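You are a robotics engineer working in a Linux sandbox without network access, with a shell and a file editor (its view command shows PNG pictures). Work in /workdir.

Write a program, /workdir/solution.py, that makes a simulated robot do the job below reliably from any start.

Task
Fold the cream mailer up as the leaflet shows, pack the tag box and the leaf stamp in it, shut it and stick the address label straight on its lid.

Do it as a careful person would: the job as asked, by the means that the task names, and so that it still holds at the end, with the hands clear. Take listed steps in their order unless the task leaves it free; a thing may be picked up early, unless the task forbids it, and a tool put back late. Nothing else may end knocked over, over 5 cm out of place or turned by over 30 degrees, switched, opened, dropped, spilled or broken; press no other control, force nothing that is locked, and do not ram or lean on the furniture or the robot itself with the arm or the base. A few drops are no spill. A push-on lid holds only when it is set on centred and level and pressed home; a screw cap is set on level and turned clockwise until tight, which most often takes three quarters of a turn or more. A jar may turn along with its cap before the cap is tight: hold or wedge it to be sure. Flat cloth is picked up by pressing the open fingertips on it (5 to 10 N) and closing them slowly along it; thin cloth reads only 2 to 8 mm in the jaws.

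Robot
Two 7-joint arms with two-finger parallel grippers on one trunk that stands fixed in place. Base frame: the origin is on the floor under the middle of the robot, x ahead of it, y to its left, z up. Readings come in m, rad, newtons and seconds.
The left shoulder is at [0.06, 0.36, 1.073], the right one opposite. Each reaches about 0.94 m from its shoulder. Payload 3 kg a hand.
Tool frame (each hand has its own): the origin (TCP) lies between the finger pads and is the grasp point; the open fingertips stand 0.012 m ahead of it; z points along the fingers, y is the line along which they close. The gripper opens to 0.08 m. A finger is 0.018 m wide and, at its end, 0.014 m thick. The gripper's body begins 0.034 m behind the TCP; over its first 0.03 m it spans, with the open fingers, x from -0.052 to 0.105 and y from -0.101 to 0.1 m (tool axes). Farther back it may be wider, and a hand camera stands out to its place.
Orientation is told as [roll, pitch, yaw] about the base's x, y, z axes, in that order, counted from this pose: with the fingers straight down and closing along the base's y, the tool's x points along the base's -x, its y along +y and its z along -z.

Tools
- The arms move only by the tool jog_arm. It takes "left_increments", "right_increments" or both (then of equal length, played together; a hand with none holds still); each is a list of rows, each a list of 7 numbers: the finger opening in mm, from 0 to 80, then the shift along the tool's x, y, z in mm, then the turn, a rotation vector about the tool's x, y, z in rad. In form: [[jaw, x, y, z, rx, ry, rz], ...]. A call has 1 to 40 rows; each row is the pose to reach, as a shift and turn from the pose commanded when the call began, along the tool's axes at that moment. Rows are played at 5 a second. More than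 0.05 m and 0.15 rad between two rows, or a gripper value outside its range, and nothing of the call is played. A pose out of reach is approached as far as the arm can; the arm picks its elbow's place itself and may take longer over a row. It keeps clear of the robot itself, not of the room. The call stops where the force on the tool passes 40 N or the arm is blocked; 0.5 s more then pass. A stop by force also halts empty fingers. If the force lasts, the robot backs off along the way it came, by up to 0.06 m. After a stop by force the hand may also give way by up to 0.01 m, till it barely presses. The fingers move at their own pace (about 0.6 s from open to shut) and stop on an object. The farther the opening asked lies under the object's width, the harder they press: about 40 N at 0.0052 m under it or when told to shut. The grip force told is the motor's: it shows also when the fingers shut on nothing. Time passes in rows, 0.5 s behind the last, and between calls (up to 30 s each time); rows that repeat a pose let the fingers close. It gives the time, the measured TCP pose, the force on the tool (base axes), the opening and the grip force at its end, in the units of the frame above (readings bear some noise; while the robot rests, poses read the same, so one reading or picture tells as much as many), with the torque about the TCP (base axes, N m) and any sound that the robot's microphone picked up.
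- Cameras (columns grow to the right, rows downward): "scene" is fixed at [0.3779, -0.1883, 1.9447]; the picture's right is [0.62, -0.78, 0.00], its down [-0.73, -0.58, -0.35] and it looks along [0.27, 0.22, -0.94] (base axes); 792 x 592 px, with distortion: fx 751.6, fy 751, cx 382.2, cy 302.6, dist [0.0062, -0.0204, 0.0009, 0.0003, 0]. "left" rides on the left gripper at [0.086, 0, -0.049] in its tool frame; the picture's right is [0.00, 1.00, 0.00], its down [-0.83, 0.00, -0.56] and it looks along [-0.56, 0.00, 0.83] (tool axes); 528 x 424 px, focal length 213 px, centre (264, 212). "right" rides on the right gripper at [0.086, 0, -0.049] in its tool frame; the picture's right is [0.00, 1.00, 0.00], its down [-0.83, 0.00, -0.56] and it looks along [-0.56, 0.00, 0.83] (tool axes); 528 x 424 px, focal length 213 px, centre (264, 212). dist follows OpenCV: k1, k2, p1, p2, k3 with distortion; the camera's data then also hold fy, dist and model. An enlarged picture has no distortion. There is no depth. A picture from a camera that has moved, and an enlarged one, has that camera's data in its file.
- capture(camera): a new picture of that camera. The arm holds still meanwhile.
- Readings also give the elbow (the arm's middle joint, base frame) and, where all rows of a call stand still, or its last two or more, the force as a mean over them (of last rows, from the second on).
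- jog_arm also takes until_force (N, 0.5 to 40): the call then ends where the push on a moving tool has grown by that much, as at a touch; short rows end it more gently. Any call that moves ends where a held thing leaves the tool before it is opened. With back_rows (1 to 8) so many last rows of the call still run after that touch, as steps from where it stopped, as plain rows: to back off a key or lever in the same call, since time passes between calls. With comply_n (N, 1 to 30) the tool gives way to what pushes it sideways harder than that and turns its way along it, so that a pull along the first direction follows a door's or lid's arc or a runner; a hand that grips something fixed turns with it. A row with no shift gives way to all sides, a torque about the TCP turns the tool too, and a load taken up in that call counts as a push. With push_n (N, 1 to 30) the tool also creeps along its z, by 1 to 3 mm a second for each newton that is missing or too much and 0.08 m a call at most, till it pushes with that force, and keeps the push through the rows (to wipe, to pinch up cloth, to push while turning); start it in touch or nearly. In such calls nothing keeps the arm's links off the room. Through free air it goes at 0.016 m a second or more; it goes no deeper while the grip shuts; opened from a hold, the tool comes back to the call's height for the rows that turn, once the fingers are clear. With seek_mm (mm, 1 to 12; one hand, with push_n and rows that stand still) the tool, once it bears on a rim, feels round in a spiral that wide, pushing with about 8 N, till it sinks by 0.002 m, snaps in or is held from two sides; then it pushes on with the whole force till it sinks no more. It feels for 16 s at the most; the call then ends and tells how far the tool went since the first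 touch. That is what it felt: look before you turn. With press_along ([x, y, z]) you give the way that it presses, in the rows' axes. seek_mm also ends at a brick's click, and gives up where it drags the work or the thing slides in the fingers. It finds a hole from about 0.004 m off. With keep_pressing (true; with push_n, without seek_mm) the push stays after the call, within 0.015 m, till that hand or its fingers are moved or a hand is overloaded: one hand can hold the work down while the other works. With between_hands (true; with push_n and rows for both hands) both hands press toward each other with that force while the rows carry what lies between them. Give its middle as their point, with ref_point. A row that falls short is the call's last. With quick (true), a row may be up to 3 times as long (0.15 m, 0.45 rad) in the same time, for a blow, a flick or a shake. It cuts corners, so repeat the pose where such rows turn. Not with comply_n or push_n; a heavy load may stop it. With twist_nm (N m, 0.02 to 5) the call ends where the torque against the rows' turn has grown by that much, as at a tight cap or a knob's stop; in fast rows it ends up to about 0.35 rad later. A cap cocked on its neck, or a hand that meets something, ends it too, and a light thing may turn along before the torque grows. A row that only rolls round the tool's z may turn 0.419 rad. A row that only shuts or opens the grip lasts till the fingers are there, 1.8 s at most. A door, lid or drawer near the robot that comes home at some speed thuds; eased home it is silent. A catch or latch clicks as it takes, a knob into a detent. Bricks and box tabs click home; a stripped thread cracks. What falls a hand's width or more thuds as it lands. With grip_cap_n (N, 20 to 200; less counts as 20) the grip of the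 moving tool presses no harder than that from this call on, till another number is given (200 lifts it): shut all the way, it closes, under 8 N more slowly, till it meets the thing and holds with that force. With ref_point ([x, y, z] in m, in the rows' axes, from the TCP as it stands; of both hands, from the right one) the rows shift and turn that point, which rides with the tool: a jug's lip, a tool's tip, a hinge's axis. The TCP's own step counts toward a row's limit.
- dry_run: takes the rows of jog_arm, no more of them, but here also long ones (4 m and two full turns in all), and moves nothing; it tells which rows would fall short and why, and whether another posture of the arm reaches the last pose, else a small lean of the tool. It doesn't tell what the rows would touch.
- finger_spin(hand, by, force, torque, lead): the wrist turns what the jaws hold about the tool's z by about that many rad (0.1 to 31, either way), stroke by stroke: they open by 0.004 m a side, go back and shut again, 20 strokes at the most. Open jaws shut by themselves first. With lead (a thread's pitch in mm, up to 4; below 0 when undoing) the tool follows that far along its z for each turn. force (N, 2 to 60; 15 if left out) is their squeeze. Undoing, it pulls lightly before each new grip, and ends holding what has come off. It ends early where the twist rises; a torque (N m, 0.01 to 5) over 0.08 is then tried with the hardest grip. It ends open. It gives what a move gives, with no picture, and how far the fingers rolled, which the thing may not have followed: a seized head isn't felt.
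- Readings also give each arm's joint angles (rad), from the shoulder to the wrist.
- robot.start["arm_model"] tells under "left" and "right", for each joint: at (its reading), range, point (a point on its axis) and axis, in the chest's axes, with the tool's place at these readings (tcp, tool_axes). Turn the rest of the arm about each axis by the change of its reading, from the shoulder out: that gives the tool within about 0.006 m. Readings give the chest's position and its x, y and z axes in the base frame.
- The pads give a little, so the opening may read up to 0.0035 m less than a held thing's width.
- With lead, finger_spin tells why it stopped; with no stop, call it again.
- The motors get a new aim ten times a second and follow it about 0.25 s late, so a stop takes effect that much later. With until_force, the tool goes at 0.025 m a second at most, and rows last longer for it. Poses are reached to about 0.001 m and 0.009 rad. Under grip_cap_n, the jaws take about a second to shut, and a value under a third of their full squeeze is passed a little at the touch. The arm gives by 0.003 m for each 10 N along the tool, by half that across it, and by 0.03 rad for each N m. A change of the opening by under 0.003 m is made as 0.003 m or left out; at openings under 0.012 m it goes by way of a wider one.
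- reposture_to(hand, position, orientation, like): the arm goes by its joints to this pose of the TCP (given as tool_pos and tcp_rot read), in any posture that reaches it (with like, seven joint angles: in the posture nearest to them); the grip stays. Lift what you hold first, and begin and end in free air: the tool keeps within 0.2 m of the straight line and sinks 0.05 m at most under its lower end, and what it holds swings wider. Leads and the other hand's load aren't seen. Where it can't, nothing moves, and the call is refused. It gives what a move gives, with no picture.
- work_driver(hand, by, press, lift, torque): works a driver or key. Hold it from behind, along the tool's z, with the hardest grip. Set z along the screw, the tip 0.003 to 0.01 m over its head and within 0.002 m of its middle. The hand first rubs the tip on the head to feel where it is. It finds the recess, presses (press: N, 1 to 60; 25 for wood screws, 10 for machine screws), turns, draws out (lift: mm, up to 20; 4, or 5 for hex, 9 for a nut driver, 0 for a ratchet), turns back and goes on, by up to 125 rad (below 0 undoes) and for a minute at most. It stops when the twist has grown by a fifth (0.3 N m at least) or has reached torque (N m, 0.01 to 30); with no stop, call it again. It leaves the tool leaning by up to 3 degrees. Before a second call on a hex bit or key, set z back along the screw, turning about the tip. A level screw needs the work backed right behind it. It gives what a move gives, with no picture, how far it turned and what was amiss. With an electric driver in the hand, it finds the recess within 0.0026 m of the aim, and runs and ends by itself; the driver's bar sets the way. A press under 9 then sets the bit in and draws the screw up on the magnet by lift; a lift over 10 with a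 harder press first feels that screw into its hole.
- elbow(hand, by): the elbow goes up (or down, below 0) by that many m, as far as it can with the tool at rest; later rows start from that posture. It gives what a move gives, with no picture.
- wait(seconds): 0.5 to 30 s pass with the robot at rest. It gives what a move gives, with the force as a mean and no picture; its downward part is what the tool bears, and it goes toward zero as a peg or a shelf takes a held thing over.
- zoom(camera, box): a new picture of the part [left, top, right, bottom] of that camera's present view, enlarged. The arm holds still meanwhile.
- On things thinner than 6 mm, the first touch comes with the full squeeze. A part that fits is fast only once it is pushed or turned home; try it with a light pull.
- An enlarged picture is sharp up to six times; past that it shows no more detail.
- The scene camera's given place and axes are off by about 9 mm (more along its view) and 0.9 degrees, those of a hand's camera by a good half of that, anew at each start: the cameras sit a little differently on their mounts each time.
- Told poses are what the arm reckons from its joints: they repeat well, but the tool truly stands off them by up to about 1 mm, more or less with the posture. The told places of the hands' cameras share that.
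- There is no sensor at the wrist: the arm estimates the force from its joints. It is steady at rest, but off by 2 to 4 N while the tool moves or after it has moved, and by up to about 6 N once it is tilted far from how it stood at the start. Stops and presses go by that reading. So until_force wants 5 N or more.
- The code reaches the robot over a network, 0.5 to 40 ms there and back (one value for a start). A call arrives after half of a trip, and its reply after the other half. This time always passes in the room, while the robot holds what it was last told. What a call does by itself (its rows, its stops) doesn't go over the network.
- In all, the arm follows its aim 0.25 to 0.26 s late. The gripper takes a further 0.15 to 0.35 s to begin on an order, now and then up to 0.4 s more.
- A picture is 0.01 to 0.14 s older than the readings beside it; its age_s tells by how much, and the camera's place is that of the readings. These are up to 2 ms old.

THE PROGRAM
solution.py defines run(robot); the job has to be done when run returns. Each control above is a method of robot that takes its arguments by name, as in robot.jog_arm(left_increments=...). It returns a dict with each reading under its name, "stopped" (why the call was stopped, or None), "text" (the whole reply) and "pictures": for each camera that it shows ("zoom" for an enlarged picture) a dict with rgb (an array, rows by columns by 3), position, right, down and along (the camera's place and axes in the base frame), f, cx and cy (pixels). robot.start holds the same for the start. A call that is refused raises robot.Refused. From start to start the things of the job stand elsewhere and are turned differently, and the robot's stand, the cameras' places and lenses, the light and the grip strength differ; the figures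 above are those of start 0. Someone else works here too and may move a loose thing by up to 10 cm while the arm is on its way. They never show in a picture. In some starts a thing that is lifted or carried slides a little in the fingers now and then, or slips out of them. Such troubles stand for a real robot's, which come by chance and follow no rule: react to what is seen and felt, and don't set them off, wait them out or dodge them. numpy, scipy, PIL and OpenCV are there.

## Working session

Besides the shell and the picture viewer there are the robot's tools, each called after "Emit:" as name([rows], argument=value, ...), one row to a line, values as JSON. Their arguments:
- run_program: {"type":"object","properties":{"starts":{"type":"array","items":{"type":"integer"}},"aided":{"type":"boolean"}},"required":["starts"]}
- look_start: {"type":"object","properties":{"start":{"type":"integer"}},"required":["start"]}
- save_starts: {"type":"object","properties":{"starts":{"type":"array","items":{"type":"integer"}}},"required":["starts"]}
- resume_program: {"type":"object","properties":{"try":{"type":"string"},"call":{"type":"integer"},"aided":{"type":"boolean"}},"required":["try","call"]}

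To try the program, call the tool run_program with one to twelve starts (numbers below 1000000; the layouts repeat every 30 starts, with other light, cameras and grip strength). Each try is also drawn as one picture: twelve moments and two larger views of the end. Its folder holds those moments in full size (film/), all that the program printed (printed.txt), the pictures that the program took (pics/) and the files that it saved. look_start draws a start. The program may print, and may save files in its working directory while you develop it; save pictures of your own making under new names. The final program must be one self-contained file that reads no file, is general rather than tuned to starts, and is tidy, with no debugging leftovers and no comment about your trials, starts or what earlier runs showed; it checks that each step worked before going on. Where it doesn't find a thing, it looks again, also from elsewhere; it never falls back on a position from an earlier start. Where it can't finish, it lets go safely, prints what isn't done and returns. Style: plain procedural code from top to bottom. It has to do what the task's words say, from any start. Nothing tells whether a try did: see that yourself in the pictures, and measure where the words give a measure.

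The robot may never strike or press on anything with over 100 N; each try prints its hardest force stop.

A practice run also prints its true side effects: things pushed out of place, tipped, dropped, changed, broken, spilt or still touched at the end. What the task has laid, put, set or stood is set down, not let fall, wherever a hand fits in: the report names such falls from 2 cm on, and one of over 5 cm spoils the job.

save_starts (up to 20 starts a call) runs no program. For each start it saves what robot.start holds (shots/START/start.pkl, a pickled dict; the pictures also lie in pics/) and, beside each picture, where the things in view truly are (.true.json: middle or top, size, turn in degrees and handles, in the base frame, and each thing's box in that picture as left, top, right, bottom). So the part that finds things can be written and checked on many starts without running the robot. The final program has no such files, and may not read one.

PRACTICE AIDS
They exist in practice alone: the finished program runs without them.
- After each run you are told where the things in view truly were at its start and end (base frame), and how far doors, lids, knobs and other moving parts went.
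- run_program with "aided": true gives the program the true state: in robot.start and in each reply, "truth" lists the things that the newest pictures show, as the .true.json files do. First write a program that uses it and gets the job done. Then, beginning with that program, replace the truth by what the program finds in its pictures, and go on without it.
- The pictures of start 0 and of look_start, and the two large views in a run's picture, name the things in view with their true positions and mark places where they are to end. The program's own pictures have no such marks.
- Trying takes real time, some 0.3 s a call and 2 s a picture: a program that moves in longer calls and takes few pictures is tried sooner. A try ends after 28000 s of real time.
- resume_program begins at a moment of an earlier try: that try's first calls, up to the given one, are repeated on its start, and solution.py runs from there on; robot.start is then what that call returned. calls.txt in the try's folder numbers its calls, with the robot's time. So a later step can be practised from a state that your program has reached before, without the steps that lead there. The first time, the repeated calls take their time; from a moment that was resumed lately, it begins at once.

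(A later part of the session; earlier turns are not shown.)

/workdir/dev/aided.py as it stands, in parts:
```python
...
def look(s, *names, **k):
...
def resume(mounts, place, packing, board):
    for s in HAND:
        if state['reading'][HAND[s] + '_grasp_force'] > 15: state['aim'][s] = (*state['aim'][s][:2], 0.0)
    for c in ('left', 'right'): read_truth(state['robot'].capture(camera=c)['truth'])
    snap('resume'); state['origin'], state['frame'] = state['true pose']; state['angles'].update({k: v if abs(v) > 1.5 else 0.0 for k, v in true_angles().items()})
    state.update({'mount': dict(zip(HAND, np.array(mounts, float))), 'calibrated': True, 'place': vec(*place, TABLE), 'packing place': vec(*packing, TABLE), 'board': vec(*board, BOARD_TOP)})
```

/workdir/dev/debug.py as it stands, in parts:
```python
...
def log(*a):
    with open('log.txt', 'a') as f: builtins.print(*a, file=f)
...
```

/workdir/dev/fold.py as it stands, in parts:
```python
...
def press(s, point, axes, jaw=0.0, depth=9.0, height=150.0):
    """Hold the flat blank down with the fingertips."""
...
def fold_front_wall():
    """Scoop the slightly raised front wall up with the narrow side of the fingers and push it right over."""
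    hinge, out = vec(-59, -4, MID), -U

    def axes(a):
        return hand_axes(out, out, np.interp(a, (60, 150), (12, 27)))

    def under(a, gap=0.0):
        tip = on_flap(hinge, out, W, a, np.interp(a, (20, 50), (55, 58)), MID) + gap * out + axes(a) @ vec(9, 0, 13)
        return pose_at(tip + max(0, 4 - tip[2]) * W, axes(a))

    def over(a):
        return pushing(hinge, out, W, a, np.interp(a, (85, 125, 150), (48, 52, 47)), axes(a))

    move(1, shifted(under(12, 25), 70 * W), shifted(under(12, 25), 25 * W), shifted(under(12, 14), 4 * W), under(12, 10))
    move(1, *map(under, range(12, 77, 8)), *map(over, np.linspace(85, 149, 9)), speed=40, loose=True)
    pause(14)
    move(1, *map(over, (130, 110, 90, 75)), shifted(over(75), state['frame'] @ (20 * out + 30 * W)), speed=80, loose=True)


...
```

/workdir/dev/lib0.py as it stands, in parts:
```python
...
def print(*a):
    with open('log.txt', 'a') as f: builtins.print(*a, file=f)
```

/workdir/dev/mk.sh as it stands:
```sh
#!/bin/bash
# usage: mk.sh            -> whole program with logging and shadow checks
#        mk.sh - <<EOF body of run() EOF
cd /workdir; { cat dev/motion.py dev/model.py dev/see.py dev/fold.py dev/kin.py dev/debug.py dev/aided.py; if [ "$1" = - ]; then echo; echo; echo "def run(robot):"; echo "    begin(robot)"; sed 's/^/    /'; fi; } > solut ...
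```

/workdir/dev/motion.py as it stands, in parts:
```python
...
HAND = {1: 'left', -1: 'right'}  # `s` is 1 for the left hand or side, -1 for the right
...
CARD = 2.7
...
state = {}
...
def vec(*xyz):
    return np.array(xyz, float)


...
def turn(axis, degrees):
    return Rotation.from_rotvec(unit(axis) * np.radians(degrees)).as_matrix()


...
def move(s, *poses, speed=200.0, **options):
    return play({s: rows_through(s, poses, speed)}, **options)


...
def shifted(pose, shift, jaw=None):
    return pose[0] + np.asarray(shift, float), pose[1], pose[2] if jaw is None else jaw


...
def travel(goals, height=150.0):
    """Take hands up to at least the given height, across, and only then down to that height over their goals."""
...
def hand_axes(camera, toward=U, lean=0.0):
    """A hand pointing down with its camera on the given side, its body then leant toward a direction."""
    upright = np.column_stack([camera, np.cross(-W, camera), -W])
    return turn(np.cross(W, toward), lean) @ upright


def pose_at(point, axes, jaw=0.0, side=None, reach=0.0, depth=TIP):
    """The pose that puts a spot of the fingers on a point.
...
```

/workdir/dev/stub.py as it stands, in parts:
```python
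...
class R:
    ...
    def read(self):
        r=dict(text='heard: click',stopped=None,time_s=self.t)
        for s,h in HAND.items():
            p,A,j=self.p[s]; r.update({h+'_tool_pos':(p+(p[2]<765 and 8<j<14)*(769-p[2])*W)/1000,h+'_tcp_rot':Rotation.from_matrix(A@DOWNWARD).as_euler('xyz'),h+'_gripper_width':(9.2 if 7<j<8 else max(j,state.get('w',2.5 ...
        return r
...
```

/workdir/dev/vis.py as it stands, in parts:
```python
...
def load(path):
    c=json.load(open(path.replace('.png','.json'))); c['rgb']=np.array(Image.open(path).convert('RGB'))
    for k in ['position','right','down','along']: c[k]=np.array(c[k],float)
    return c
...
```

```bash
cd /workdir; cat dev/debug.py; python3 - <<'E'
import pickle
s=pickle.load(open('shots/0/start.pkl','rb'))
for h in ('left','right'):
    m=s['arm_model'][h]
    print(h, [ (j['range']) for j in m['joints']] if 'joints' in m else m)
E
grep -n -E "==|mounts|thing#|TROUBLE" runs/072_start390/log.txt | cut -c1-260
```

```text
# ---------------------------------------------------------------- development only
import builtins
np.set_printoptions(precision=1, suppress=True, linewidth=200)
def log(*a):
    with open('log.txt', 'a') as f: builtins.print(*a, file=f)
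HAND_BOXES = [((-14, 14), (-101, 101), (-50, -34)), ((-24, 24), (-101, 101), (-70, -50)), ((-31, 31), (-101, 101), (-100, -70)), ((-52, -30), (-16, 16), (-85, -45)), ((76, 107), (-15, 15), (-76, -44)), ((20, 80), (-8, 8), (-80, -60)), ((-45, 45), (-45, 45), (-200, -100)), ((-9, 9), (-25, 25), (-34, 12))]
_g = np.linspace(0, 1, 7); _G = np.array(np.meshgrid(_g, _g, _g)).reshape(3, -1).T
HAND_PTS = np.vstack([np.array(b)[:, 0] + _G * np.diff(np.array(b))[:, 0] for b in HAND_BOXES])
def hand_gap(a, b):
    best = 1e9
    for p, q in ((a, b), (b, a)):
        X = (HAND_PTS @ p[1].T + p[0] - q[0]) @ q[1]
        for bx in HAND_BOXES:
            bx = np.array(bx, float); d = np.maximum(bx[:, 0] - X, X - bx[:, 1])
            best = min(best, np.where((d > 0).any(1), np.linalg.norm(np.maximum(d, 0), axis=1), d.max(1)).min())
    return best
def arm_text():
    pts = {}; out = ''
    for s in HAND:
        q = state['reading'][HAND[s] + '_joint angles']; p, A = arm_points(s, q)
        along = unit(p[4] - p[0]); outward = s * unit(np.cross(W, along)); el = p[3] - p[0]
        out += f" sw{np.degrees(np.arctan2(el @ outward, el @ (s * np.cross(along, outward)))):.0f}/{q[4]:.1f},{q[5]:.1f},{q[6]:.1f}"
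        k = np.linspace(0, 1, 15)[:, None]; pts[s] = np.vstack([a + k * (b - a) for a, b in ((p[2], p[3]), (p[3], p[4]), (p[4], p[6] - 107 * A[:, 2]), (p[6] - 107 * A[:, 2], p[6]))])
    d = np.linalg.norm(pts[1][:, None] - pts[-1][None], axis=2); i, j = np.unravel_index(d.argmin(), d.shape)
    return out + f" arms{d.min():.0f}({i / 15:.1f},{j / 15:.1f})"
def trace(batch):
    r = state['reading']; state['calls'] = state.get('calls', 0) + 1
    n = len(next(iter(batch.values())))
    gap = min(hand_gap(*[batch[s][k] if s in batch else state['aim'][s] for s in HAND]) for k in range(n - 1, -1, -3))
    out = f"  t{r['time_s']:.0f}"
    for s in batch:
        m = measured(s); e = state['frame'].T @ (m[0] - batch[s][-1][0]); ea = np.degrees(Rotation.from_matrix(m[1].T @ batch[s][-1][1]).magnitude())
        out += f" {HAND[s][0].upper()}{np.round(local(m[0])).astype(int)}" + (f" e{e}" if np.abs(e).max() > 1.2 else '') + (f" ea{ea:.1f}" if ea > 1.2 else '') + (f" F{np.round(state['frame'].T @ force(s)).astype(int)}" if np.linalg.norm(force(s)) > 4 else '') + (f" j{m[2]:.1f}" if m[2] > .3 else '')
    for s in HAND:
        if s not in batch and np.linalg.norm(force(s)) > 5: out += f" ({HAND[s][0]}F{np.round(state['frame'].T @ force(s)).astype(int)})"
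    if state.get('arm_log') or 'meet' in r['text'] or 'blocked' in r['text']: out += arm_text()
    with open('arms.txt', 'a') as f: builtins.print(f"t{r['time_s']:.0f}", arm_text(), file=f)
    extra = [l for l in r['text'].split('\n') if not l.startswith(('time_s', 'left_', 'right_', 'chest', 'left joints', 'right joints', 'stops so far'))]
    log(out + (f" GAP{gap:.0f}" if gap < 15 else ''), *[x.replace(' (the readings are from after the stop); the commanded pose is now the measured one', '').replace('the force on the tool passed its limit at', 'force') for x in extra])
SHORT = {'front wall': 'F', 'back wall': 'B', 'lid': 'lid', 'tuck flap': 'tuck', 'front ear': 'fe', 'back ear': 'be', 'outer wall': 'o', 'wall top': 't', 'inner wall': 'i', 'lid wing': 'wg'}
def read_truth(truth, adopt=False):
    t = {x['name']: x for x in truth}; state.setdefault('true', {}).update(t)
    ang = {}
    for n, x in t.items():
        if 'now' in x and n.startswith('cream mailer '):
            n = n[13:]; p = ''
            if n.startswith(('left ', 'right ')): p = n[0].upper(); n = n.split(' ', 1)[1]
            ang[p + SHORT.get(n, n)] = x['now']
    state.setdefault('true_angles', {}).update(ang)
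    head = ''
    if 'cream mailer' in t:
        m = t['cream mailer']; a = m['yaw'] + 90
        for k1, k2, off in (('cream mailer left outer wall', 'cream mailer right outer wall', -90),):
            if k1 in t and k2 in t:
                d = np.array(t[k1]['pivot']) - t[k2]['pivot']; a = np.degrees(np.arctan2(d[1], d[0])) + off
        o = vec(m['centre'][0] * 1000, m['centre'][1] * 1000, 740)
        if 'origin' in state: head = f"d{local(o)[:2]} dyaw {a - np.degrees(np.arctan2(state['frame'][1, 0], state['frame'][0, 0])):.1f} z{m['centre'][2] * 1000 - 741:.0f} tilt {m['tilt']}"
        state['true pose'] = o, turn(W, a)
        if adopt: state['origin'] = o; state['frame'] = turn(W, a)
    return head + ' ' + ' '.join(f"{k}={v:.0f}" for k, v in sorted(ang.items()) if abs(v) > 1.5)
def snap(tag, c=(20, 0, 50), size=230, adopt=False):
    if 'scene' not in state: state['scene'] = state['robot'].capture(camera='scene')['pictures']['scene']
    pic = state['scene']
    o, fr = state.get('true pose', (state['origin'], state['frame'])); d = (o + fr @ vec(*c)) / 1000 - pic['position']; z = d @ pic['along']
    x, y = pic['cx'] + pic['f'] * (d @ pic['right']) / z, pic['cy'] + pic['f'] * (d @ pic['down']) / z
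    k = size / 1000 * pic['f'] / z
    r = state['robot'].zoom(camera='scene', box=[int(max(0, x - k)), int(max(0, y - k * .75)), int(min(791, x + k)), int(min(591, y + k * .75))])
    text = read_truth(r.get('truth', []), adopt)
    if tag: log('#', tag, text)
def label_snap(tag):
    snap(tag, local(measured(-1)[0]) + vec(20, 30, 0), 110); eye(-1, ''); x = state['true']['address label']; log('   label', local(1000 * vec(*x['centre'])), {k: v for k, v in x.items() if k not in ('name', 'centre', 'box')})
def eye(s, tag):
    r = state['robot'].capture(camera=HAND[s]); log('#', tag, read_truth(r.get('truth', []), False))
ARM_MODEL = {'left': {'at': [0.4496, -0.03543, 0.09582, 2.1759, 0.00332, 1.00007, 0.54419], 'range': [[-2.86234, 2.86234], [-1.72788, 1.72788], [-2.86234, 2.86234], [0.10472, 3.03687], [-2.86234, 2.86234], [-0.57596, 3.12414], [-3.64774, 2.07694]], 'point': [[0.06, 0.36, 0.0], [0.06, 0.36, 0.0], [0.0499, 0.3649, 0.3158], [0.1204, 0.3221, 0.3187], [0.4351, 0.1317, 0.181], [0.4351, 0.1317, 0.181], [0.5105, 0.0862, 0.0741]], 'axis': [[0.0, 0.0, -1.0], [0.4346, 0.9006, 0.0], [0.0319, -0.0154, -0.9994], [0.5187, 0.8549, 0.0034], [-0.7208, 0.4352, 0.5395], [0.5172, 0.8559, 0.0005], [-0.001, 0.0, 1.0]], 'slides': [False, False, False, False, False, False, False], 'tcp': [0.5106, 0.0862, -0.0259], 'tool_axes': [[-1.0, -0.0006, -0.001], [-0.0006, 1.0, 0.0], [0.001, 0.0, -1.0]]}, 'right': {'at': [0.07365, -0.07871, 0.08378, 2.21081, 0.00698, 1.00863, 0.15237], 'range': [[-2.86234, 2.86234], [-1.72788, 1.72788], [-2.86234, 2.86234], [0.10472, 3.03687], [-2.86234, 2.86234], [-0.57596, 3.12414], [-3.64774, 2.07694]], 'point': [[0.06, -0.36, 0.0], [0.06, -0.36, 0.0], [0.0352, -0.3618, 0.315], [0.1165, -0.3489, 0.3215], [0.481, -0.292, 0.1868], [0.481, -0.292, 0.1868],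 [0.568, -0.2786, 0.0798]], 'axis': [[0.0, 0.0, 1.0], [-0.0736, 0.9973, 0.0], [-0.0784, -0.0058, 0.9969], [-0.1566, 0.9876, -0.0066], [0.8365, 0.1291, -0.5326], [-0.1529, 0.9882, -0.0006], [0.0006, -0.0005, -1.0]], 'slides': [False, False, False, False, False, False, False], 'tcp': [0.5681, -0.2787, -0.0202], 'tool_axes': [[-1.0, -0.0012, -0.0006], [-0.0012, 1.0, -0.0005], [0.0006, -0.0005, -1.0]]}}
def dry(name, seq):
    cur = dict(state['aim']); rows = {s: [] for s in HAND}; gap = 1e9
    for step in seq:
        cur.update(step)
        for s in HAND: rows[s].append(as_row(s, cur[s]))
        gap = min(gap, hand_gap(cur[1], cur[-1]))
    try: t = state['robot'].dry_run(left_increments=rows[1], right_increments=rows[-1])['text']
    except Exception as e: t = str(e)
    log('DRY', name, f'gap{gap:.0f}', t[:330].replace('\n', ' | '))
left {'at': [0.11816, -0.10821, 0.0932, 2.36108, 0.01274, 0.88855, 0.20263], 'range': [[-2.86234, 2.86234], [-1.72788, 1.72788], [-2.86234, 2.86234], [0.10472, 3.03687], [-2.86234, 2.86234], [-0.57596, 3.12414], [-3.64774, 2.07694]], 'point': [[0.06, 0.36, 0.0], [0.06, 0.36, 0.0], [0.0261, 0.364, 0.3141], [0.1063, 0.3468, 0.323], [0.4489, 0.2753, 0.1449], [0.4489, 0.2753, 0.1449], [0.5351, 0.2575, 0.0379]], 'axis': [[0.0, 0.0, -1.0], [0.1179, 0.993, 0.0], [0.1073, -0.0127, -0.9941], [0.2093, 0.9778, 0.0101], [-0.7602, 0.1562, 0.6306], [0.2014, 0.9795, 0.0001], [0.0001, -0.0002, 1.0]], 'slides': [False, False, False, False, False, False, False], 'tcp': [0.5351, 0.2576, -0.0621], 'tool_axes': [[-1.0, 0.0001, 0.0001], [0.0001, 1.0, 0.0002], [-0.0001, 0.0002, -1.0]]}
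right {'at': [-0.73583, -0.33074, -0.00593, 2.54731, -0.00244, 0.92537, -0.74054], 'range': [[-2.86234, 2.86234], [-1.72788, 1.72788], [-2.86234, 2.86234], [0.10472, 3.03687], [-2.86234, 2.86234], [-0.57596, 3.12414], [-3.64774, 2.07694]], 'point': [[0.06, -0.36, 0.0], [0.06, -0.36, 0.0], [-0.0161, -0.2911, 0.2989], [0.0414, -0.3438, 0.3257], [0.3045, -0.5842, 0.1605], [0.3045, -0.5842, 0.1605], [0.3694, -0.6436, 0.0535]], 'axis': [[0.0, 0.0, 1.0], [0.6712, 0.7413, 0.0], [-0.2408, 0.218, 0.9458], [0.6753, 0.7375, 0.0019], [0.5898, -0.5385, -0.6018], [0.6742, 0.7385, 0.0], [-0.0002, 0.0001, -1.0]], 'slides': [False, False, False, False, False, False, False], 'tcp': [0.3694, -0.6435, -0.0465], 'tool_axes': [[-1.0, -0.0007, 0.0002], [-0.0007, 1.0, 0.0001], [-0.0002, 0.0001, -1.0]]}
1:== find the blank
5:== slide it within reach
16:== calibrate the cameras on it
31:mounts {1: array([-2.6,  3.4, -6.3,  0.1,  0.2, -0.5]), -1: array([ -4.2,  -6.2, -10.4,   0.2,  -0.6,   0.4])} share 0.98 [ 0.3 -0.9  0.1]
32:== measure its place again
36:== square it up
39:== crease its left side
81:== crease its right side
127:== stand the front wall up
161:== fold the right front ear in
176:== fold the left front ear in
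191:== raise the back wall and lock the left side
273:== lock the right side
372:== pack the tag box
378:thing#37 tag box [ 802.7 -265.6  766. ] -5.4 share 1.00 [ 0.7 -0.6  9. ] 175.0
391:== pack the leaf stamp
396:thing#41 leaf stamp [ 811.4 -166.3  767. ] -1.7 share 0.97 [ 0.4 -1.3  9. ] 89.0
405:thing#43 leaf stamp [ 736.5 -164.6  767. ] -2.5 share 0.78 [ 0.5 -1.6  9. ] 88.0
414:thing#45 leaf stamp [ 736.9 -163.8  767. ] -2.6 share 0.78 [ 0.9 -0.8  9. ] 88.0
422:thing#47 leaf stamp [ 736.6 -163.9  767. ] -2.4 share 0.78 [ 0.6 -0.9  9. ] 88.0
430:thing#49 leaf stamp [ 736.9 -163.5  767. ] -2.6 share 0.78 [ 0.9 -0.5  9. ] 88.0
439:thing#51 leaf stamp [ 736.7 -163.7  767. ] -2.4 share 0.78 [ 0.7 -0.7  9. ] 88.0
443:!! TROUBLE the leaf stamp is not in the tray
458:thing#55 leaf stamp [ 736.9 -164.2  767. ] -2.4 share 0.78 [ 0.9 -1.2  9. ] 88.0
467:thing#57 leaf stamp [ 736.6 -163.8  767. ] -2.9 share 0.78 [ 0.6 -0.8  9. ] 88.0
476:thing#59 leaf stamp [ 736.8 -163.8  767. ] -2.5 share 0.78 [ 0.8 -0.8  9. ] 88.0
485:thing#61 leaf stamp [ 736.7 -164.   767. ] -2.4 share 0.78 [ 0.7 -1.   9. ] 88.0
494:thing#63 leaf stamp [ 736.8 -163.5  767. ] -2.4 share 0.78 [ 0.8 -0.5  9. ] 88.0
503:thing#65 leaf stamp [ 736.3 -163.5  767. ] -2.5 share 0.78 [ 0.3 -0.5  9. ] 88.0
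507:!! TROUBLE the leaf stamp is not in the tray
522:thing#69 leaf stamp [ 736.6 -163.7  767. ] -2.6 share 0.78 [ 0.6 -0.7  9. ] 88.0
531:thing#71 leaf stamp [ 736.6 -163.8  767. ] -2.5 share 0.78 [ 0.6 -0.8  9. ] 88.0
540:thing#73 leaf stamp [ 736.8 -163.4  767. ] -2.8 share 0.78 [ 0.8 -0.4  9. ] 88.0
549:thing#75 leaf stamp [ 736.5 -163.7  767. ] -2.5 share 0.78 [ 0.5 -0.7  9. ] 88.0
558:thing#77 leaf stamp [ 736.4 -163.7  767. ] -2.9 share 0.78 [ 0.4 -0.7  9. ] 88.0
567:thing#79 leaf stamp [ 736.1 -163.8  767. ] -2.9 share 0.77 [ 0.1 -0.8  9. ] 88.0
```

```bash
cd /workdir; grep -n -E "==|mounts|TROUBLE" runs/072_start415/log.txt | cut -c1-260; awk '$1>345 && $1<392' runs/072_start415/arms.txt | cut -c1-220; sed -n 1,3p runs/072_start415/calls.txt
```

```text
1:== find the blank
5:== slide it within reach
72:== calibrate the cameras on it
87:mounts {1: array([  0.2,  -0.7, -13.2,  -0.3,  -0.3,   0.1]), -1: array([ 1.4, -5.4, -5. , -0.2, -0.2,  0.3])} share 0.98 [ 0.5 -0.3  0.6]
88:== measure its place again
92:== square it up
96:== crease its left side
138:== crease its right side
184:== stand the front wall up
352:!! TROUBLE the front wall does not stand
391:== fold the right front ear in
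406:== fold the left front ear in
422:== raise the back wall and lock the left side
499:== lock the right side
552:== pack the tag box
581:== pack the leaf stamp
599:== fold the tuck flap
618:== fold the left wing
637:== fold the right wing
655:== shut the lid
672:== stick the label on
723:== check the box
1 0.0 s capture
2 2.1 s jog_arm
3 2.2 s capture
```

```bash
cd /workdir; sed -n 184,245p runs/072_start415/log.txt | cut -c1-250; grep -E "^t(3[3-9][0-9]) " runs/072_start415/arms.txt | cut -c1-200 | head -40; sed -n 391,404p runs/072_start390/log.txt | cut -c1-250; grep -E " (7[23][0-9])\.[0-9] s" runs/072_start390/calls.txt | tr '\n' ';'; grep -E " (3[56][0-9])\.[0-9] s" runs/072_start415/calls.txt | tr '\n' ';'
```

```text
== stand the front wall up
  t331 R[  11 -200  150] L[-45  25 149]
  t332 L[-45  24  18]
  t333 L[-45  24  17]
  t335 L[-45  25  15] e[0.2 0.8 2.7] F[-1  1 12]
  t336 L[-45  25  20]
  t338 L[-138   60  124] j70.1
  t341 R[ 10 -32 149]
  t342 R[ 10 -31 150] F[-3 -3  0]
  t343 R[ 10 -31  24]
  t345 R[ 10 -30  18] e[ 0.3  0.8 10.9] F[-6 -7 23]
  t346 L[-139   24  125] j70.1 (rF[-6 -6 23])
look#33 l share 0.95 front=0 err[0.7 0.2 0.1] true 0
  t349 L[-143   24   16] (rF[-6 -6 24])
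  t350 L[-136   24   14] (rF[-6 -7 23])
  t353 L[-127   25   13] e[-4.6  0.9 -1. ] F[-11   5   3] (rF[ 0 -4 22])
   floor 0.7 height 0.2 slack -5.36
  t355 L[-107   25   54] e[-4.6  1.1 -0.5] F[-11   3   5] (rF[ 3 -1 21]) GAP12
# hold d[ 5.3 -0.9] dyaw -1.0 z0 tilt 0 F=45 Lbe=91 Rbe=91 Ri=40
  t360 L[-158   24   52] (rF[ 2 -2 22])
  t363 L[-137   23  124] j69.8 (rF[ 2 -2 22])
  t364 L[-137   24  124] e[ 1.3  0.1 -0.6] j69.8 (rF[ 2 -2 22]) left hand out of reach, approached as far as the arm can: row 1
  t365 L[-137   24  125] j69.8 (rF[ 2 -2 22])
look#34 l share 1.00 front=21 err[ 0.7  0.3 -0. ] true 21
  t367 R[  3 -30  24]
  t368 R[ 12 -33  30]
  t369 R[ 12 -33  24] F[-3 -1  3]
  t370 R[ 13 -33  18] e[ 0.4  0.2 11.1] F[-6 -6 23]
  t376 L[-132   -4   16] (rF[-5 -6 24])
  t382 L[-60  -4  58] e[-32.4   0.3  21.8] ea7.6 (rF[-5 -4 23]) sw-98/2.1,1.3,-0.7 sw23/0.1,0.7,-2.4 arms159(3.9,3.9) GAP11 left hand out of reach, approached as far as the arm can: row 19 (row 19: the arm would meet the other arm; short by 0.004 m a
  t383 L[-60  -4  58] (rF[-5 -4 23]) left hand out of reach, approached as far as the arm can: row 1
  t384 L[-60  -4  58] e[-32.7   0.2  21.9] ea7.5 (rF[-5 -4 23]) sw-98/2.1,1.3,-0.7 sw23/0.1,0.7,-2.4 arms159(3.9,3.9) GAP11 left hand out of reach, approached as far as the arm can: row 1 (row 1: the arm would meet the other arm; short by 0.005 m and
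  t384 L[-60  -4  58] (rF[-5 -4 23]) left hand out of reach, approached as far as the arm can: row 1
  t385 L[-60  -4  58] e[-32.7   0.2  21.9] ea7.5 (rF[-5 -4 23]) sw-98/2.1,1.3,-0.7 sw23/0.1,0.7,-2.4 arms159(3.9,3.9) GAP11 left hand out of reach, approached as far as the arm can: row 1 (row 1: the arm would meet the other arm; short by 0.005 m and
  t386 L[-60  -4  58] (rF[-5 -4 23]) left hand out of reach, approached as far as the arm can: row 1
  t387 L[-60  -4  58] e[-32.7   0.2  21.9] ea7.5 (rF[-5 -4 23]) sw-98/2.1,1.3,-0.7 sw23/0.1,0.7,-2.4 arms159(3.9,3.9) GAP11 left hand out of reach, approached as far as the arm can: row 1 (row 1: the arm would meet the other arm; short by 0.005 m and
  t387 L[-60  -4  58] (rF[-5 -4 23]) left hand out of reach, approached as far as the arm can: row 1
  t388 L[-60  -4  58] e[-32.7   0.2  21.9] ea7.5 (rF[-5 -4 23]) sw-98/2.1,1.3,-0.7 sw23/0.1,0.7,-2.4 arms159(3.9,3.9) GAP11 left hand out of reach, approached as far as the arm can: row 1 (row 1: the arm would meet the other arm; short by 0.005 m and
# hold d[-0.8  0.7] dyaw -0.6 z0 tilt 0 F=106 Lbe=91 Rbe=91 Ri=40
  t403 L[-60  -4  58] e[ 43.1   0.2 -24.9] ea4.8 (rF[-5 -4 23]) sw-98/2.1,1.3,-0.7 sw23/0.1,0.7,-2.4 arms160(3.9,3.9) left hand out of reach, approached as far as the arm can: row 1 (row 1: the arm would meet the other arm; short by 0.012 m and 0.035
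  t404 L[-60  -4  58] (rF[-5 -4 22]) left hand out of reach, approached as far as the arm can: row 1
  t405 L[-60  -4  58] e[ 43.1   0.2 -24.9] ea4.8 (rF[-5 -4 23]) sw-98/2.1,1.3,-0.7 sw23/0.1,0.7,-2.4 arms160(3.9,3.9) left hand out of reach, approached as far as the arm can: row 1 (row 1: the arm would meet the other arm; short by 0.012 m and 0.035
  t406 L[-60  -4  58] (rF[-5 -4 23]) left hand out of reach, approached as far as the arm can: row 1
  t406 L[-60  -4  58] e[ 43.1   0.2 -24.9] ea4.8 (rF[-5 -4 23]) sw-98/2.1,1.3,-0.7 sw23/0.1,0.7,-2.4 arms160(3.9,3.9) left hand out of reach, approached as far as the arm can: row 1 (row 1: the arm would meet the other arm; short by 0.012 m and 0.035
  t407 L[-60  -4  58] (rF[-5 -4 23]) left hand out of reach, approached as far as the arm can: row 1
  t408 L[-60  -4  58] e[ 43.1   0.2 -24.9] ea4.8 (rF[-5 -4 23]) sw-98/2.1,1.3,-0.7 sw23/0.1,0.7,-2.4 arms160(3.9,3.9) left hand out of reach, approached as far as the arm can: row 1 (row 1: the arm would meet the other arm; short by 0.012 m and 0.035
  t409 L[-60  -4  58] (rF[-5 -4 22]) left hand out of reach, approached as far as the arm can: row 1
  t410 L[-60  -4  58] e[ 43.1   0.2 -24.9] ea4.8 (rF[-5 -4 23]) sw-98/2.1,1.3,-0.7 sw23/0.1,0.7,-2.4 arms160(3.9,3.9) left hand out of reach, approached as far as the arm can: row 1 (row 1: the arm would meet the other arm; short by 0.012 m and 0.035
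  t410 L[-60  -4  71] e[ 40.2 -74.4 -58.5] ea91.6 (rF[-5 -4 22]) sw-99/2.1,1.3,-0.7 sw23/0.1,0.7,-2.4 arms163(3.9,3.9) left hand out of reach, approached as far as the arm can: row 1 (row 1: the arm would meet the other arm; short by 0.023 m and 0.0 
  t411 L[-60  -4  71] (rF[-5 -4 23]) left hand out of reach, approached as far as the arm can: row 1
  t412 L[-60  -4  72] e[ 39.8 -73.9 -57.8] ea91.6 (rF[-5 -4 22]) sw-99/2.1,1.3,-0.7 sw23/0.1,0.7,-2.4 arms164(3.9,3.9) left hand out of reach, approached as far as the arm can: row 1 (row 1: the arm would meet the other arm; short by 0.01 m and 0.0 r
  t413 L[-60  -4  72] (rF[-5 -4 23]) left hand out of reach, approached as far as the arm can: row 1
  t413 L[-60  -4  72] e[ 39.8 -74.  -57.8] ea91.6 (rF[-5 -4 22]) sw-99/2.1,1.3,-0.7 sw23/0.1,0.7,-2.4 arms164(3.9,3.9) left hand out of reach, approached as far as the arm can: row 1 (row 1: the arm would meet the other arm; short by 0.011 m and 0.0 
  t414 L[-60  -4  72] (rF[-5 -4 23]) left hand out of reach, approached as far as the arm can: row 1
  t415 L[-60  -4  72] e[ 39.8 -74.  -57.8] ea91.6 (rF[-5 -4 22]) sw-99/2.1,1.3,-0.7 sw23/0.1,0.7,-2.4 arms163(3.9,3.9) left hand out of reach, approached as far as the arm can: row 1 (row 1: the arm would meet the other arm; short by 0.011 m and 0.0 
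  t416 L[-60  -4  72] (rF[-5 -4 22]) left hand out of reach, approached as far as the arm can: row 1
  t416 L[-60  -4  72] e[ 39.8 -74.  -57.8] ea91.6 (rF[-5 -4 22]) sw-99/2.1,1.3,-0.7 sw23/0.1,0.7,-2.4 arms163(3.9,3.9) left hand out of reach, approached as far as the arm can: row 1 (row 1: the arm would meet the other arm; short by 0.011 m and 0.0 
  t421 L[-91 259 292] (rF[-5 -4 23])
  t424 L[-100   70  130] j70.1 (rF[-5 -3 22])
look#35 l share 0.78 front=61 err[ 0.7 -0.7 -0.1] true 62
  t428 R[ 13 -33  24]
  t429 R[ 12 -33  30]
t331  sw-3/0.1,0.5,-1.5 sw-2/0.0,0.7,-0.8 arms231(3.9,3.9)
t332  sw5/-0.6,0.2,-1.0 sw-2/0.0,0.7,-0.8 arms232(2.9,3.9)
t333  sw5/-0.6,0.1,-1.0 sw-2/0.0,0.7,-0.8 arms232(2.9,3.9)
t335  sw5/-0.6,0.1,-1.0 sw-2/0.0,0.7,-0.8 arms232(2.9,3.9)
t336  sw5/-0.6,0.2,-1.0 sw-2/0.0,0.7,-0.8 arms231(2.9,3.9)
t338  sw-8/0.4,0.4,-1.7 sw-2/0.0,0.7,-0.8 arms299(3.7,3.9)
t341  sw-8/0.4,0.4,-1.7 sw20/0.2,0.9,-2.4 arms220(3.8,3.9)
t342  sw-8/0.4,0.4,-1.7 sw20/0.2,0.9,-2.4 arms219(3.8,3.9)
t343  sw-8/0.4,0.4,-1.7 sw23/0.1,0.8,-2.4 arms246(3.9,3.9)
t345  sw-8/0.4,0.4,-1.7 sw23/0.1,0.7,-2.4 arms248(3.9,3.9)
t346  sw-9/0.4,0.4,-1.6 sw23/0.1,0.7,-2.4 arms231(3.9,1.9)
t349  sw-1/-1.1,-0.0,-0.6 sw23/0.1,0.7,-2.4 arms204(3.9,3.9)
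t350  sw-0/-1.1,-0.0,-0.6 sw23/0.1,0.7,-2.4 arms198(3.9,3.9)
t353  sw1/-1.0,0.0,-0.6 sw23/0.1,0.7,-2.4 arms190(3.9,3.9)
t355  sw5/-0.6,0.2,-1.0 sw23/0.1,0.7,-2.4 arms180(3.9,3.9)
t360  sw3/-0.7,0.1,-0.9 sw23/0.1,0.7,-2.4 arms224(3.9,3.9)
t363  sw-11/0.5,0.4,-1.7 sw23/0.1,0.7,-2.4 arms232(3.9,1.9)
t364  sw-4/0.2,0.4,-1.5 sw23/0.1,0.7,-2.4 arms232(3.9,1.9)
t365  sw-4/0.2,0.4,-1.5 sw23/0.1,0.7,-2.4 arms232(3.9,1.9)
t367  sw-4/0.2,0.4,-1.5 sw23/0.1,0.8,-2.4 arms226(3.9,3.8)
t368  sw-4/0.2,0.4,-1.5 sw23/0.1,0.8,-2.4 arms234(3.9,3.9)
t369  sw-4/0.2,0.4,-1.5 sw23/0.1,0.7,-2.4 arms236(3.9,3.9)
t370  sw-4/0.2,0.4,-1.5 sw23/0.1,0.7,-2.4 arms238(3.9,1.9)
t376  sw-43/2.0,0.6,-1.1 sw23/0.1,0.7,-2.4 arms207(3.9,3.9)
t382  sw-98/2.1,1.3,-0.7 sw23/0.1,0.7,-2.4 arms159(3.9,3.9)
t383  sw-98/2.1,1.3,-0.7 sw23/0.1,0.7,-2.4 arms159(3.9,3.9)
t384  sw-98/2.1,1.3,-0.7 sw23/0.1,0.7,-2.4 arms159(3.9,3.9)
t384  sw-98/2.1,1.3,-0.7 sw23/0.1,0.7,-2.4 arms159(3.9,3.9)
t385  sw-98/2.1,1.3,-0.7 sw23/0.1,0.7,-2.4 arms159(3.9,3.9)
t386  sw-98/2.1,1.3,-0.7 sw23/0.1,0.7,-2.4 arms159(3.9,3.9)
t387  sw-98/2.1,1.3,-0.7 sw23/0.1,0.7,-2.4 arms159(3.9,3.9)
t387  sw-98/2.1,1.3,-0.7 sw23/0.1,0.7,-2.4 arms159(3.9,3.9)
t388  sw-98/2.1,1.3,-0.7 sw23/0.1,0.7,-2.4 arms159(3.9,3.9)
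== pack the leaf stamp
  t735 R[ 142 -352  255] j79.6
  t735 R[ 142 -352  249] j79.6
  t737 R[ 236 -311  255] j79.6
  t738 R[ 236 -311  148] j79.6
thing#41 leaf stamp [ 811.4 -166.3  767. ] -1.7 share 0.97 [ 0.4 -1.3  9. ] 89.0
  t741 R[ 233 -311   80] j70.6
  t744 R[ 233 -311   30] j70.6
  t746 R[ 233 -311   30]
  t747 R[ 233 -311   30] j79.6
  t750 R[ 142 -353  255] j79.6
  t750 R[ 142 -353  249] j79.6
  t752 R[ 181 -308  255] j79.6
  t753 R[ 182 -309  149] j79.6
447 722.7 s jog_arm;448 722.7 s capture;449 722.7 s zoom;450 725.2 s jog_arm;451 726.4 s jog_arm;452 727.7 s jog_arm;453 728.8 s jog_arm;454 730.1 s jog_arm;455 730.1 s capture;456 730.1 s zoom;457 734.6 s jog_arm;458 735.4 s jog_arm;459 735.4 s capture;460 735.4 s zoom;461 736.9 s jog_arm;462 738.2 s jog_arm;463 738.2 s capture;464 738.2 s zoom;234 350.4 s jog_arm;235 352.7 s jog_arm;236 354.9 s jog_arm;237 358.4 s wait;238 358.4 s zoom;239 360.5 s jog_arm;240 362.6 s jog_arm;241 364.0 s elbow;242 364.7 s reposture_to;243 364.8 s capture;244 364.8 s zoom;245 366.6 s jog_arm;246 367.7 s jog_arm;247 368.6 s jog_arm;
```

```bash
cd /workdir; cat > v/front.py <<'E'
import glob,re
for d in sorted(glob.glob('runs/06[3-9]_*')+glob.glob('runs/07*_*')):
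    try: L=open(d+'/log.txt').read().split('\n'); A=open(d+'/arms.txt').read().split('\n')
    except: continue
    org=''; k=-1
    for l in L:
        m=re.match(r'find#\d+ True share \S+ (\[.*?\])',l)
        if m: org=m.group(1)
        if l.startswith('  t') and re.match(r'  t\d+ ',l):
            k+=1
            if re.search(r'L\[-13[1-4] +-[3-5] +1[4-8]\]',l):
                print(d[5:],org,' | '.join(a.split()[1] for a in A[k-1:k+3]), A[k+1].split()[3]); break
E
python3 v/front.py
```

```text
063_start121 [521.  231.4] sw-4/0.2,0.4,-1.4 | sw15/-1.9,0.2,1.9 | sw20/-2.2,0.4,2.1 | sw9/-1.5,0.2,1.5 arms138(3.9,3.9)
063_start124 [521.3 203.1] sw-5/0.2,0.4,-1.4 | sw11/-1.9,0.2,1.9 | sw19/-2.1,0.4,2.1 | sw19/-2.1,0.4,2.1 arms137(3.9,3.9)
063_start125 [512.3 130.7] sw-1/0.1,0.4,-1.0 | sw-3/-1.5,0.1,2.0 | sw18/-1.8,0.5,2.1 | sw18/-1.8,0.5,2.1 arms141(3.9,3.9)
063_start126 [528.3 146.5] sw-2/0.1,0.4,-1.2 | sw0/-1.7,0.1,2.0 | sw17/-2.0,0.4,2.1 | sw17/-2.0,0.4,2.1 arms141(3.9,3.9)
063_start128 [529.3 251.9] sw-7/0.3,0.4,-1.6 | sw11/-2.0,0.2,1.9 | sw17/-2.2,0.3,2.1 | sw7/-1.5,0.1,1.4 arms139(3.9,3.9)
063_start130 [523.2 186. ] sw-3/0.2,0.4,-1.2 | sw6/-1.8,0.2,2.0 | sw22/-2.1,0.5,2.1 | sw12/-1.5,0.3,1.6 arms140(3.9,3.9)
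063_start131 [520.2 224.6] sw-1/0.1,0.4,-1.3 | sw7/-1.9,0.1,2.0 | sw21/-2.1,0.4,2.1 | sw21/-2.1,0.4,2.1 arms136(3.9,3.9)
063_start136 [533.  286.8] sw-8/0.3,0.4,-1.6 | sw-13/-0.5,-0.3,0.7 | sw-23/-0.5,-0.5,0.8 | sw-23/-0.5,-0.5,0.8 arms140(3.9,3.9)
063_start138 [520.2 248.3] sw-9/0.4,0.4,-1.5 | sw-14/-0.4,-0.3,0.8 | sw-26/-0.5,-0.5,0.9 | sw-8/-0.7,-0.1,0.9 arms140(3.9,3.9)
063_start143 [522.5 160.4] sw-1/0.0,0.4,-1.0 | sw-8/-1.7,-0.0,2.1 | sw14/-1.9,0.4,2.1 | sw14/-1.9,0.4,2.1 arms139(3.9,3.9)
063_start144 [576.7 238.5] sw-1/0.1,0.4,-1.4 | sw-4/-1.7,-0.1,1.8 | sw10/-2.1,0.2,2.1 | sw6/-1.2,0.1,1.3 arms138(3.9,3.9)
063_start149 [572.9 243.7] sw-1/0.0,0.4,-1.3 | sw-20/-1.3,-0.3,1.6 | sw-31/-0.9,-0.4,1.3 | sw-30/-0.9,-0.4,1.3 arms140(3.9,3.9)
067_start321 [514.8 199.5] sw-7/0.3,0.4,-1.4 | sw15/-1.9,0.3,1.9 | sw20/-2.1,0.4,2.1 | sw10/-1.5,0.2,1.6 arms139(3.9,3.9)
067_start322 [522.1 197.4] sw-3/0.1,0.4,-1.3 | sw5/-1.9,0.1,2.0 | sw18/-2.1,0.3,2.1 | sw8/-1.4,0.2,1.5 arms139(3.9,3.9)
067_start329 [581.9 245.4] sw-0/0.0,0.4,-1.3 | sw-15/-1.2,-0.2,1.4 | sw-33/-1.0,-0.5,1.4 | sw-33/-1.0,-0.5,1.4 arms141(3.9,3.9)
067_start343 [510.5 294. ] sw-7/0.3,0.4,-1.7 | sw27/0.9,-0.6,-0.8 | sw1/0.1,-0.6,-0.0 | sw-0/0.2,-0.2,-0.1 arms138(3.9,3.9)
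067_start359 [524.7 250.3] sw-7/0.3,0.4,-1.6 | sw-12/-0.4,-0.3,0.7 | sw-26/-0.5,-0.5,0.9 | sw-7/-0.7,-0.1,0.9 arms139(3.9,3.9)
067_start389 [571.4 242. ] sw-1/0.0,0.4,-1.3 | sw-18/-1.2,-0.3,1.5 | sw-32/-0.9,-0.5,1.3 | sw-32/-0.9,-0.5,1.3 arms139(3.9,3.9)
072_start390 [584.1 222.4] sw1/-0.0,0.4,-1.2 | sw1/-1.6,0.1,1.7 | sw8/-2.0,0.2,2.1 | sw6/-1.1,0.1,1.3 arms139(3.9,3.9)
072_start391 [522.5 226.7] sw-7/0.3,0.4,-1.5 | sw-12/-0.4,-0.3,0.7 | sw-25/-0.5,-0.5,0.9 | sw-7/-0.7,-0.1,0.9 arms140(3.9,3.9)
072_start393 [467.6 146.7] sw-4/0.2,0.4,-1.2 | sw-14/-0.3,-0.3,1.0 | sw-26/-0.3,-0.5,1.0 | sw-10/-0.4,-0.1,0.9 arms138(3.9,3.9)
072_start396 [519.9 145.9] sw-2/0.1,0.4,-1.2 | sw0/-1.7,0.1,2.0 | sw16/-2.0,0.4,2.1 | sw16/-2.0,0.4,2.1 arms141(3.9,3.9)
072_start397 [555.5 240.9] sw-3/0.1,0.4,-1.5 | sw-0/-1.9,0.0,2.0 | sw13/-2.2,0.2,2.1 | sw6/-1.3,0.1,1.3 arms139(3.9,3.9)
072_start399 [504.3 192.7] sw-4/0.2,0.4,-1.2 | sw16/-1.9,0.3,2.0 | sw26/-2.1,0.5,2.1 | sw15/-1.5,0.3,1.7 arms138(3.9,3.9)
072_start402 [492.3 183.8] sw-9/0.4,0.4,-1.5 | sw-14/-0.4,-0.3,0.8 | sw-25/-0.4,-0.5,0.9 | sw-8/-0.5,-0.1,0.9 arms138(3.9,3.9)
072_start403 [520.8 293.7] sw-6/0.3,0.4,-1.7 | sw10/0.5,-0.4,-0.3 | sw10/0.4,-0.6,-0.3 | sw2/0.6,-0.2,-0.3 arms139(3.9,3.9)
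072_start406 [522.7 286.5] sw-7/0.3,0.4,-1.6 | sw-16/-0.6,-0.4,0.8 | sw-26/-0.5,-0.6,0.9 | sw-26/-0.5,-0.6,0.9 arms141(3.9,3.9)
072_start407 [566.4 186.6] sw0/-0.0,0.4,-1.1 | sw0/-1.5,0.1,1.8 | sw11/-2.0,0.3,2.1 | sw7/-1.2,0.2,1.4 arms139(3.9,3.9)
072_start414 [574.6 239. ] sw-2/0.1,0.4,-1.4 | sw-2/-1.7,-0.0,1.8 | sw10/-2.1,0.2,2.1 | sw6/-1.2,0.1,1.2 arms139(3.9,3.9)
072_start415 [497.7 252.7] sw-4/0.2,0.4,-1.5 | sw-43/2.0,0.6,-1.1 | sw-98/2.1,1.3,-0.7 | sw-98/2.1,1.3,-0.7 arms159(3.9,3.9)
```

```bash
cd /workdir; cp dev/fold.py dev/fold_072.py; cp dev/motion.py dev/motion_072.py; python3 - <<'E'
p='dev/fold.py'; t=open(p).read()
old="""    move(1, shifted(under(12, 25), 70 * W), shifted(under(12, 25), 25 * W), shifted(under(12, 14), 4 * W), under(12, 10))
"""
new="""    # The wrist straightens on the way down; leant to the right, it goes on to the side away from the other arm.
    leant = under(12, 25)[0], turn(U, 14) @ under(12, 25)[1], 0.0
    move(1, shifted(leant, 70 * W), shifted(leant, 25 * W), shifted(under(12, 14), 4 * W), under(12, 10))
"""
assert old in t; t=t.replace(old,new); open(p,'w').write(t)
E
grep -E "^find" runs/072_start415/log.txt | tail -3; grep -n "def resume" -A8 dev/aided.py | head -3
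dev/mk.sh - <<'E'
resume([[0.2,-0.7,-13.2,-0.3,-0.3,0.1],[1.4,-5.4,-5.,-0.2,-0.2,0.3]], (497,252), (525,200), (600,-100))
state['arm_log'] = True
holding = turn(V, 20) @ hand_axes(U, -V, 20)
press(-1, vec(13, -42, CARD), holding, depth=13.0, height=30)
fold_front_wall()
travel({1: pose_at(vec(-100, 70, 0), hand_axes(V), 70)}, 130)
state['angles'].update({('front ear', s): -12.0 for s in HAND})
look(1, 'front')
E
```

```text
find#22 True share 0.99 [497.7 252.7] -2.5 [-0.3 -0.3 -0.1] [497.4 250.  740. ]
find#39 True share 0.86 [508.4 253.4] -3.8 [-0.6  0.4 -0.1] [497.4 250.  740. ]
find#40 True share 0.88 [490.2 244.8] -2.8 [-0.8  0.8 -0.1] [497.4 250.  740. ]
70:def resume(mounts, place, packing, board):
71-    for s in HAND:
72-        if state['reading'][HAND[s] + '_grasp_force'] > 15: state['aim'][s] = (*state['aim'][s][:2], 0.0)
```

Emit:
resume_program(try="072_start415", call=245, aided=true)

```text
start 415: the program ran to its end; ended at 402 s after 15 calls; force stops 1, the hardest at 40 N; side effects: order box is still touched; picture: runs/073_start415/film.png
truly, at the start (base frame, m): cream mailer middle [0.505, 0.295, 0.741], turned -106.0 degrees; tag box middle [0.49, -0.092, 0.757], turned 2.0 degrees; cream mailer inside top [0.509, 0.294, 0.743], turned -106.0 degrees; leaf stamp middle [0.493, -0.192, 0.758], turned -84.0 degrees; address label middle [0.623, -0.138, 0.824], turned -88.0 degrees; label feeder middle [0.673, -0.136, 0.786], turned -88.0 degrees; brown project board middle [0.587, -0.139, 0.744], turned -88.0 degrees; cream mailer left outer wall middle [0.538, 0.414, 0.741], turned to -0.0 degrees (shut 90.0, open 0.0); cream mailer left wall top middle [0.547, 0.445, 0.741], turned to 0.0 degrees (shut 90.0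, open 0.0); cream mailer left front ear middle [0.452, 0.431, 0.741], turned to -0.0 degrees (shut 90.0, open 0.0); cream mailer left back ear middle [0.62, 0.383, 0.741], turned to 0.0 degrees (shut 90.0, open 0.0); cream mailer left inner wall middle [0.556, 0.476, 0.741], turned to 0.0 degrees (shut 90.0, open 0.0); cream mailer front wall middle [0.42, 0.319, 0.741], turned to 0.0 degrees (shut 90.0, open 0.0); cream mailer back wall middle [0.59, 0.271, 0.741], turned to -0.0 degrees (shut 90.0, open 0.0); cream mailer left lid wing middle [0.703, 0.347, 0.741], turned to 0.0 degrees (shut 90.0, open 0.0); cream mailer lid middle [0.674, 0.248, 0.741], turned to -0.0 degrees (shut 90.0, open 0.0)
truly, at the end (base frame, m): cream mailer middle [0.506, 0.256, 0.741], turned -94.0 degrees; tag box middle [0.49, -0.092, 0.757], turned 2.0 degrees; cream mailer inside top [0.51, 0.256, 0.743], turned -94.0 degrees; leaf stamp middle [0.493, -0.192, 0.758], turned -84.0 degrees; address label middle [0.623, -0.138, 0.824], turned -88.0 degrees; cream mailer front wall middle [0.445, 0.26, 0.771], turned to 86.3 degrees (shut 90.0, open 0.0); cream mailer back wall middle [0.595, 0.25, 0.741], turned to 0.0 degrees (shut 90.0, open 0.0); cream mailer right outer wall middle [0.498, 0.133, 0.741], turned to 0.0 degrees (shut 90.0, open 0.0); cream mailer right back ear middle [0.587, 0.161, 0.768], turned to 90.7 degrees (shut 90.0, open 0.0); cream mailer right front ear middle [0.433, 0.145, 0.769], turned to -10.8 degrees (shut 90.0, open 0.0); cream mailer left front ear middle [0.449, 0.376, 0.769], turned to -10.8 degrees (shut 90.0, open 0.0); cream mailer right wall top middle [0.495, 0.101, 0.742], turned to 1.4 degrees (shut 90.0, open 0.0); cream mailer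 left back ear middle [0.599, 0.339, 0.768], turned to 91.1 degrees (shut 90.0, open 0.0); cream mailer right inner wall middle [0.494, 0.076, 0.761], turned to 40.2 degrees (shut 90.0, open 0.0); cream mailer left outer wall middle [0.515, 0.379, 0.741], turned to 0.0 degrees (shut 90.0, open 0.0); cream mailer lid middle [0.681, 0.244, 0.742], turned to -0.0 degrees (shut 90.0, open 0.0)
truly, parts that move: cream mailer left outer wall turns from 90 (shut) to 0 (open) degrees: -0 at the start, -0.1 to 0.2 on the way, 0 at the end; cream mailer left wall top turns from 90 (shut) to 0 (open) degrees: 0 at the start, 0 to 4.2 on the way, 0.6 at the end; cream mailer left front ear turns from 90 (shut) to 0 (open) degrees: -0 at the start, -24 to 0.2 on the way, -10.8 at the end; cream mailer left back ear turns from 90 (shut) to 0 (open) degrees: 0 at the start, 0 to 153.4 on the way, 91.1 at the end; cream mailer left inner wall turns from 90 (shut) to 0 (open) degrees: 0 at the start, 0 to 74.3 on the way, 40.8 at the end; cream mailer front wall turns from 90 (shut) to 0 (open) degrees: 0 at the start, 0 to 144.9 on the way, 86.3 at the end; cream mailer back wall turns from 90 (shut) to 0 (open) degrees: -0 at the start, -0 to 0.1 on the way, 0 at the end; cream mailer left lid wing turns from 90 (shut) to 0 (open) degrees: 0 at the start, 0 to 0 on the way, 0 at the end
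```

```bash
cd /workdir; cat runs/073_start415/log.txt | cut -c1-230
```

```text
# resume d[-55.  16.] dyaw -3.7 z0 tilt 0 F=21 Lbe=91 Ri=40
  t368 R[ 12 -33  31] sw-4/0.2,0.4,-1.5 sw23/0.1,0.7,-2.4 arms231(3.9,3.9)
  t369 R[ 13 -32  25] sw-4/0.2,0.4,-1.5 sw23/0.1,0.7,-2.4 arms234(3.9,3.9)
  t370 R[ 13 -32  18] e[ 0.5  0.7 11. ] F[-4 -4 22] sw-4/0.2,0.4,-1.5 sw23/0.1,0.7,-2.4 arms236(3.9,3.8)
  t375 L[-132   -5   16] (rF[-6 -6 22]) sw-7/-0.1,-0.4,0.4 sw23/0.1,0.7,-2.4 arms208(3.9,3.9)
  t380 L[-30  -5  41] e[-2.5 -0.8  4.6] F[-7  1  9] (rF[-4 -4 21]) sw-15/-0.2,-0.6,0.5 sw23/0.1,0.7,-2.4 arms138(3.9,3.9) GAP11
# hold d[1.  0.1] dyaw -0.3 z0 tilt 0 F=145 Lbe=91 Lfe=-24 Rfe=-24 Ri=40
  t397 L[-104   -4   83] (rF[-4 -4 21]) sw-7/-0.4,-0.2,0.6 sw23/0.1,0.7,-2.4 arms199(3.9,3.9) GAP15
  t401 L[-101   70  131] j70.1 (rF[-2 -4 20]) sw36/-1.1,0.7,-0.8 sw23/0.1,0.7,-2.4 arms235(3.9,3.8)
look#0 l share 0.83 front=89 err[ 0.3  0.7 -0. ] true 86
```

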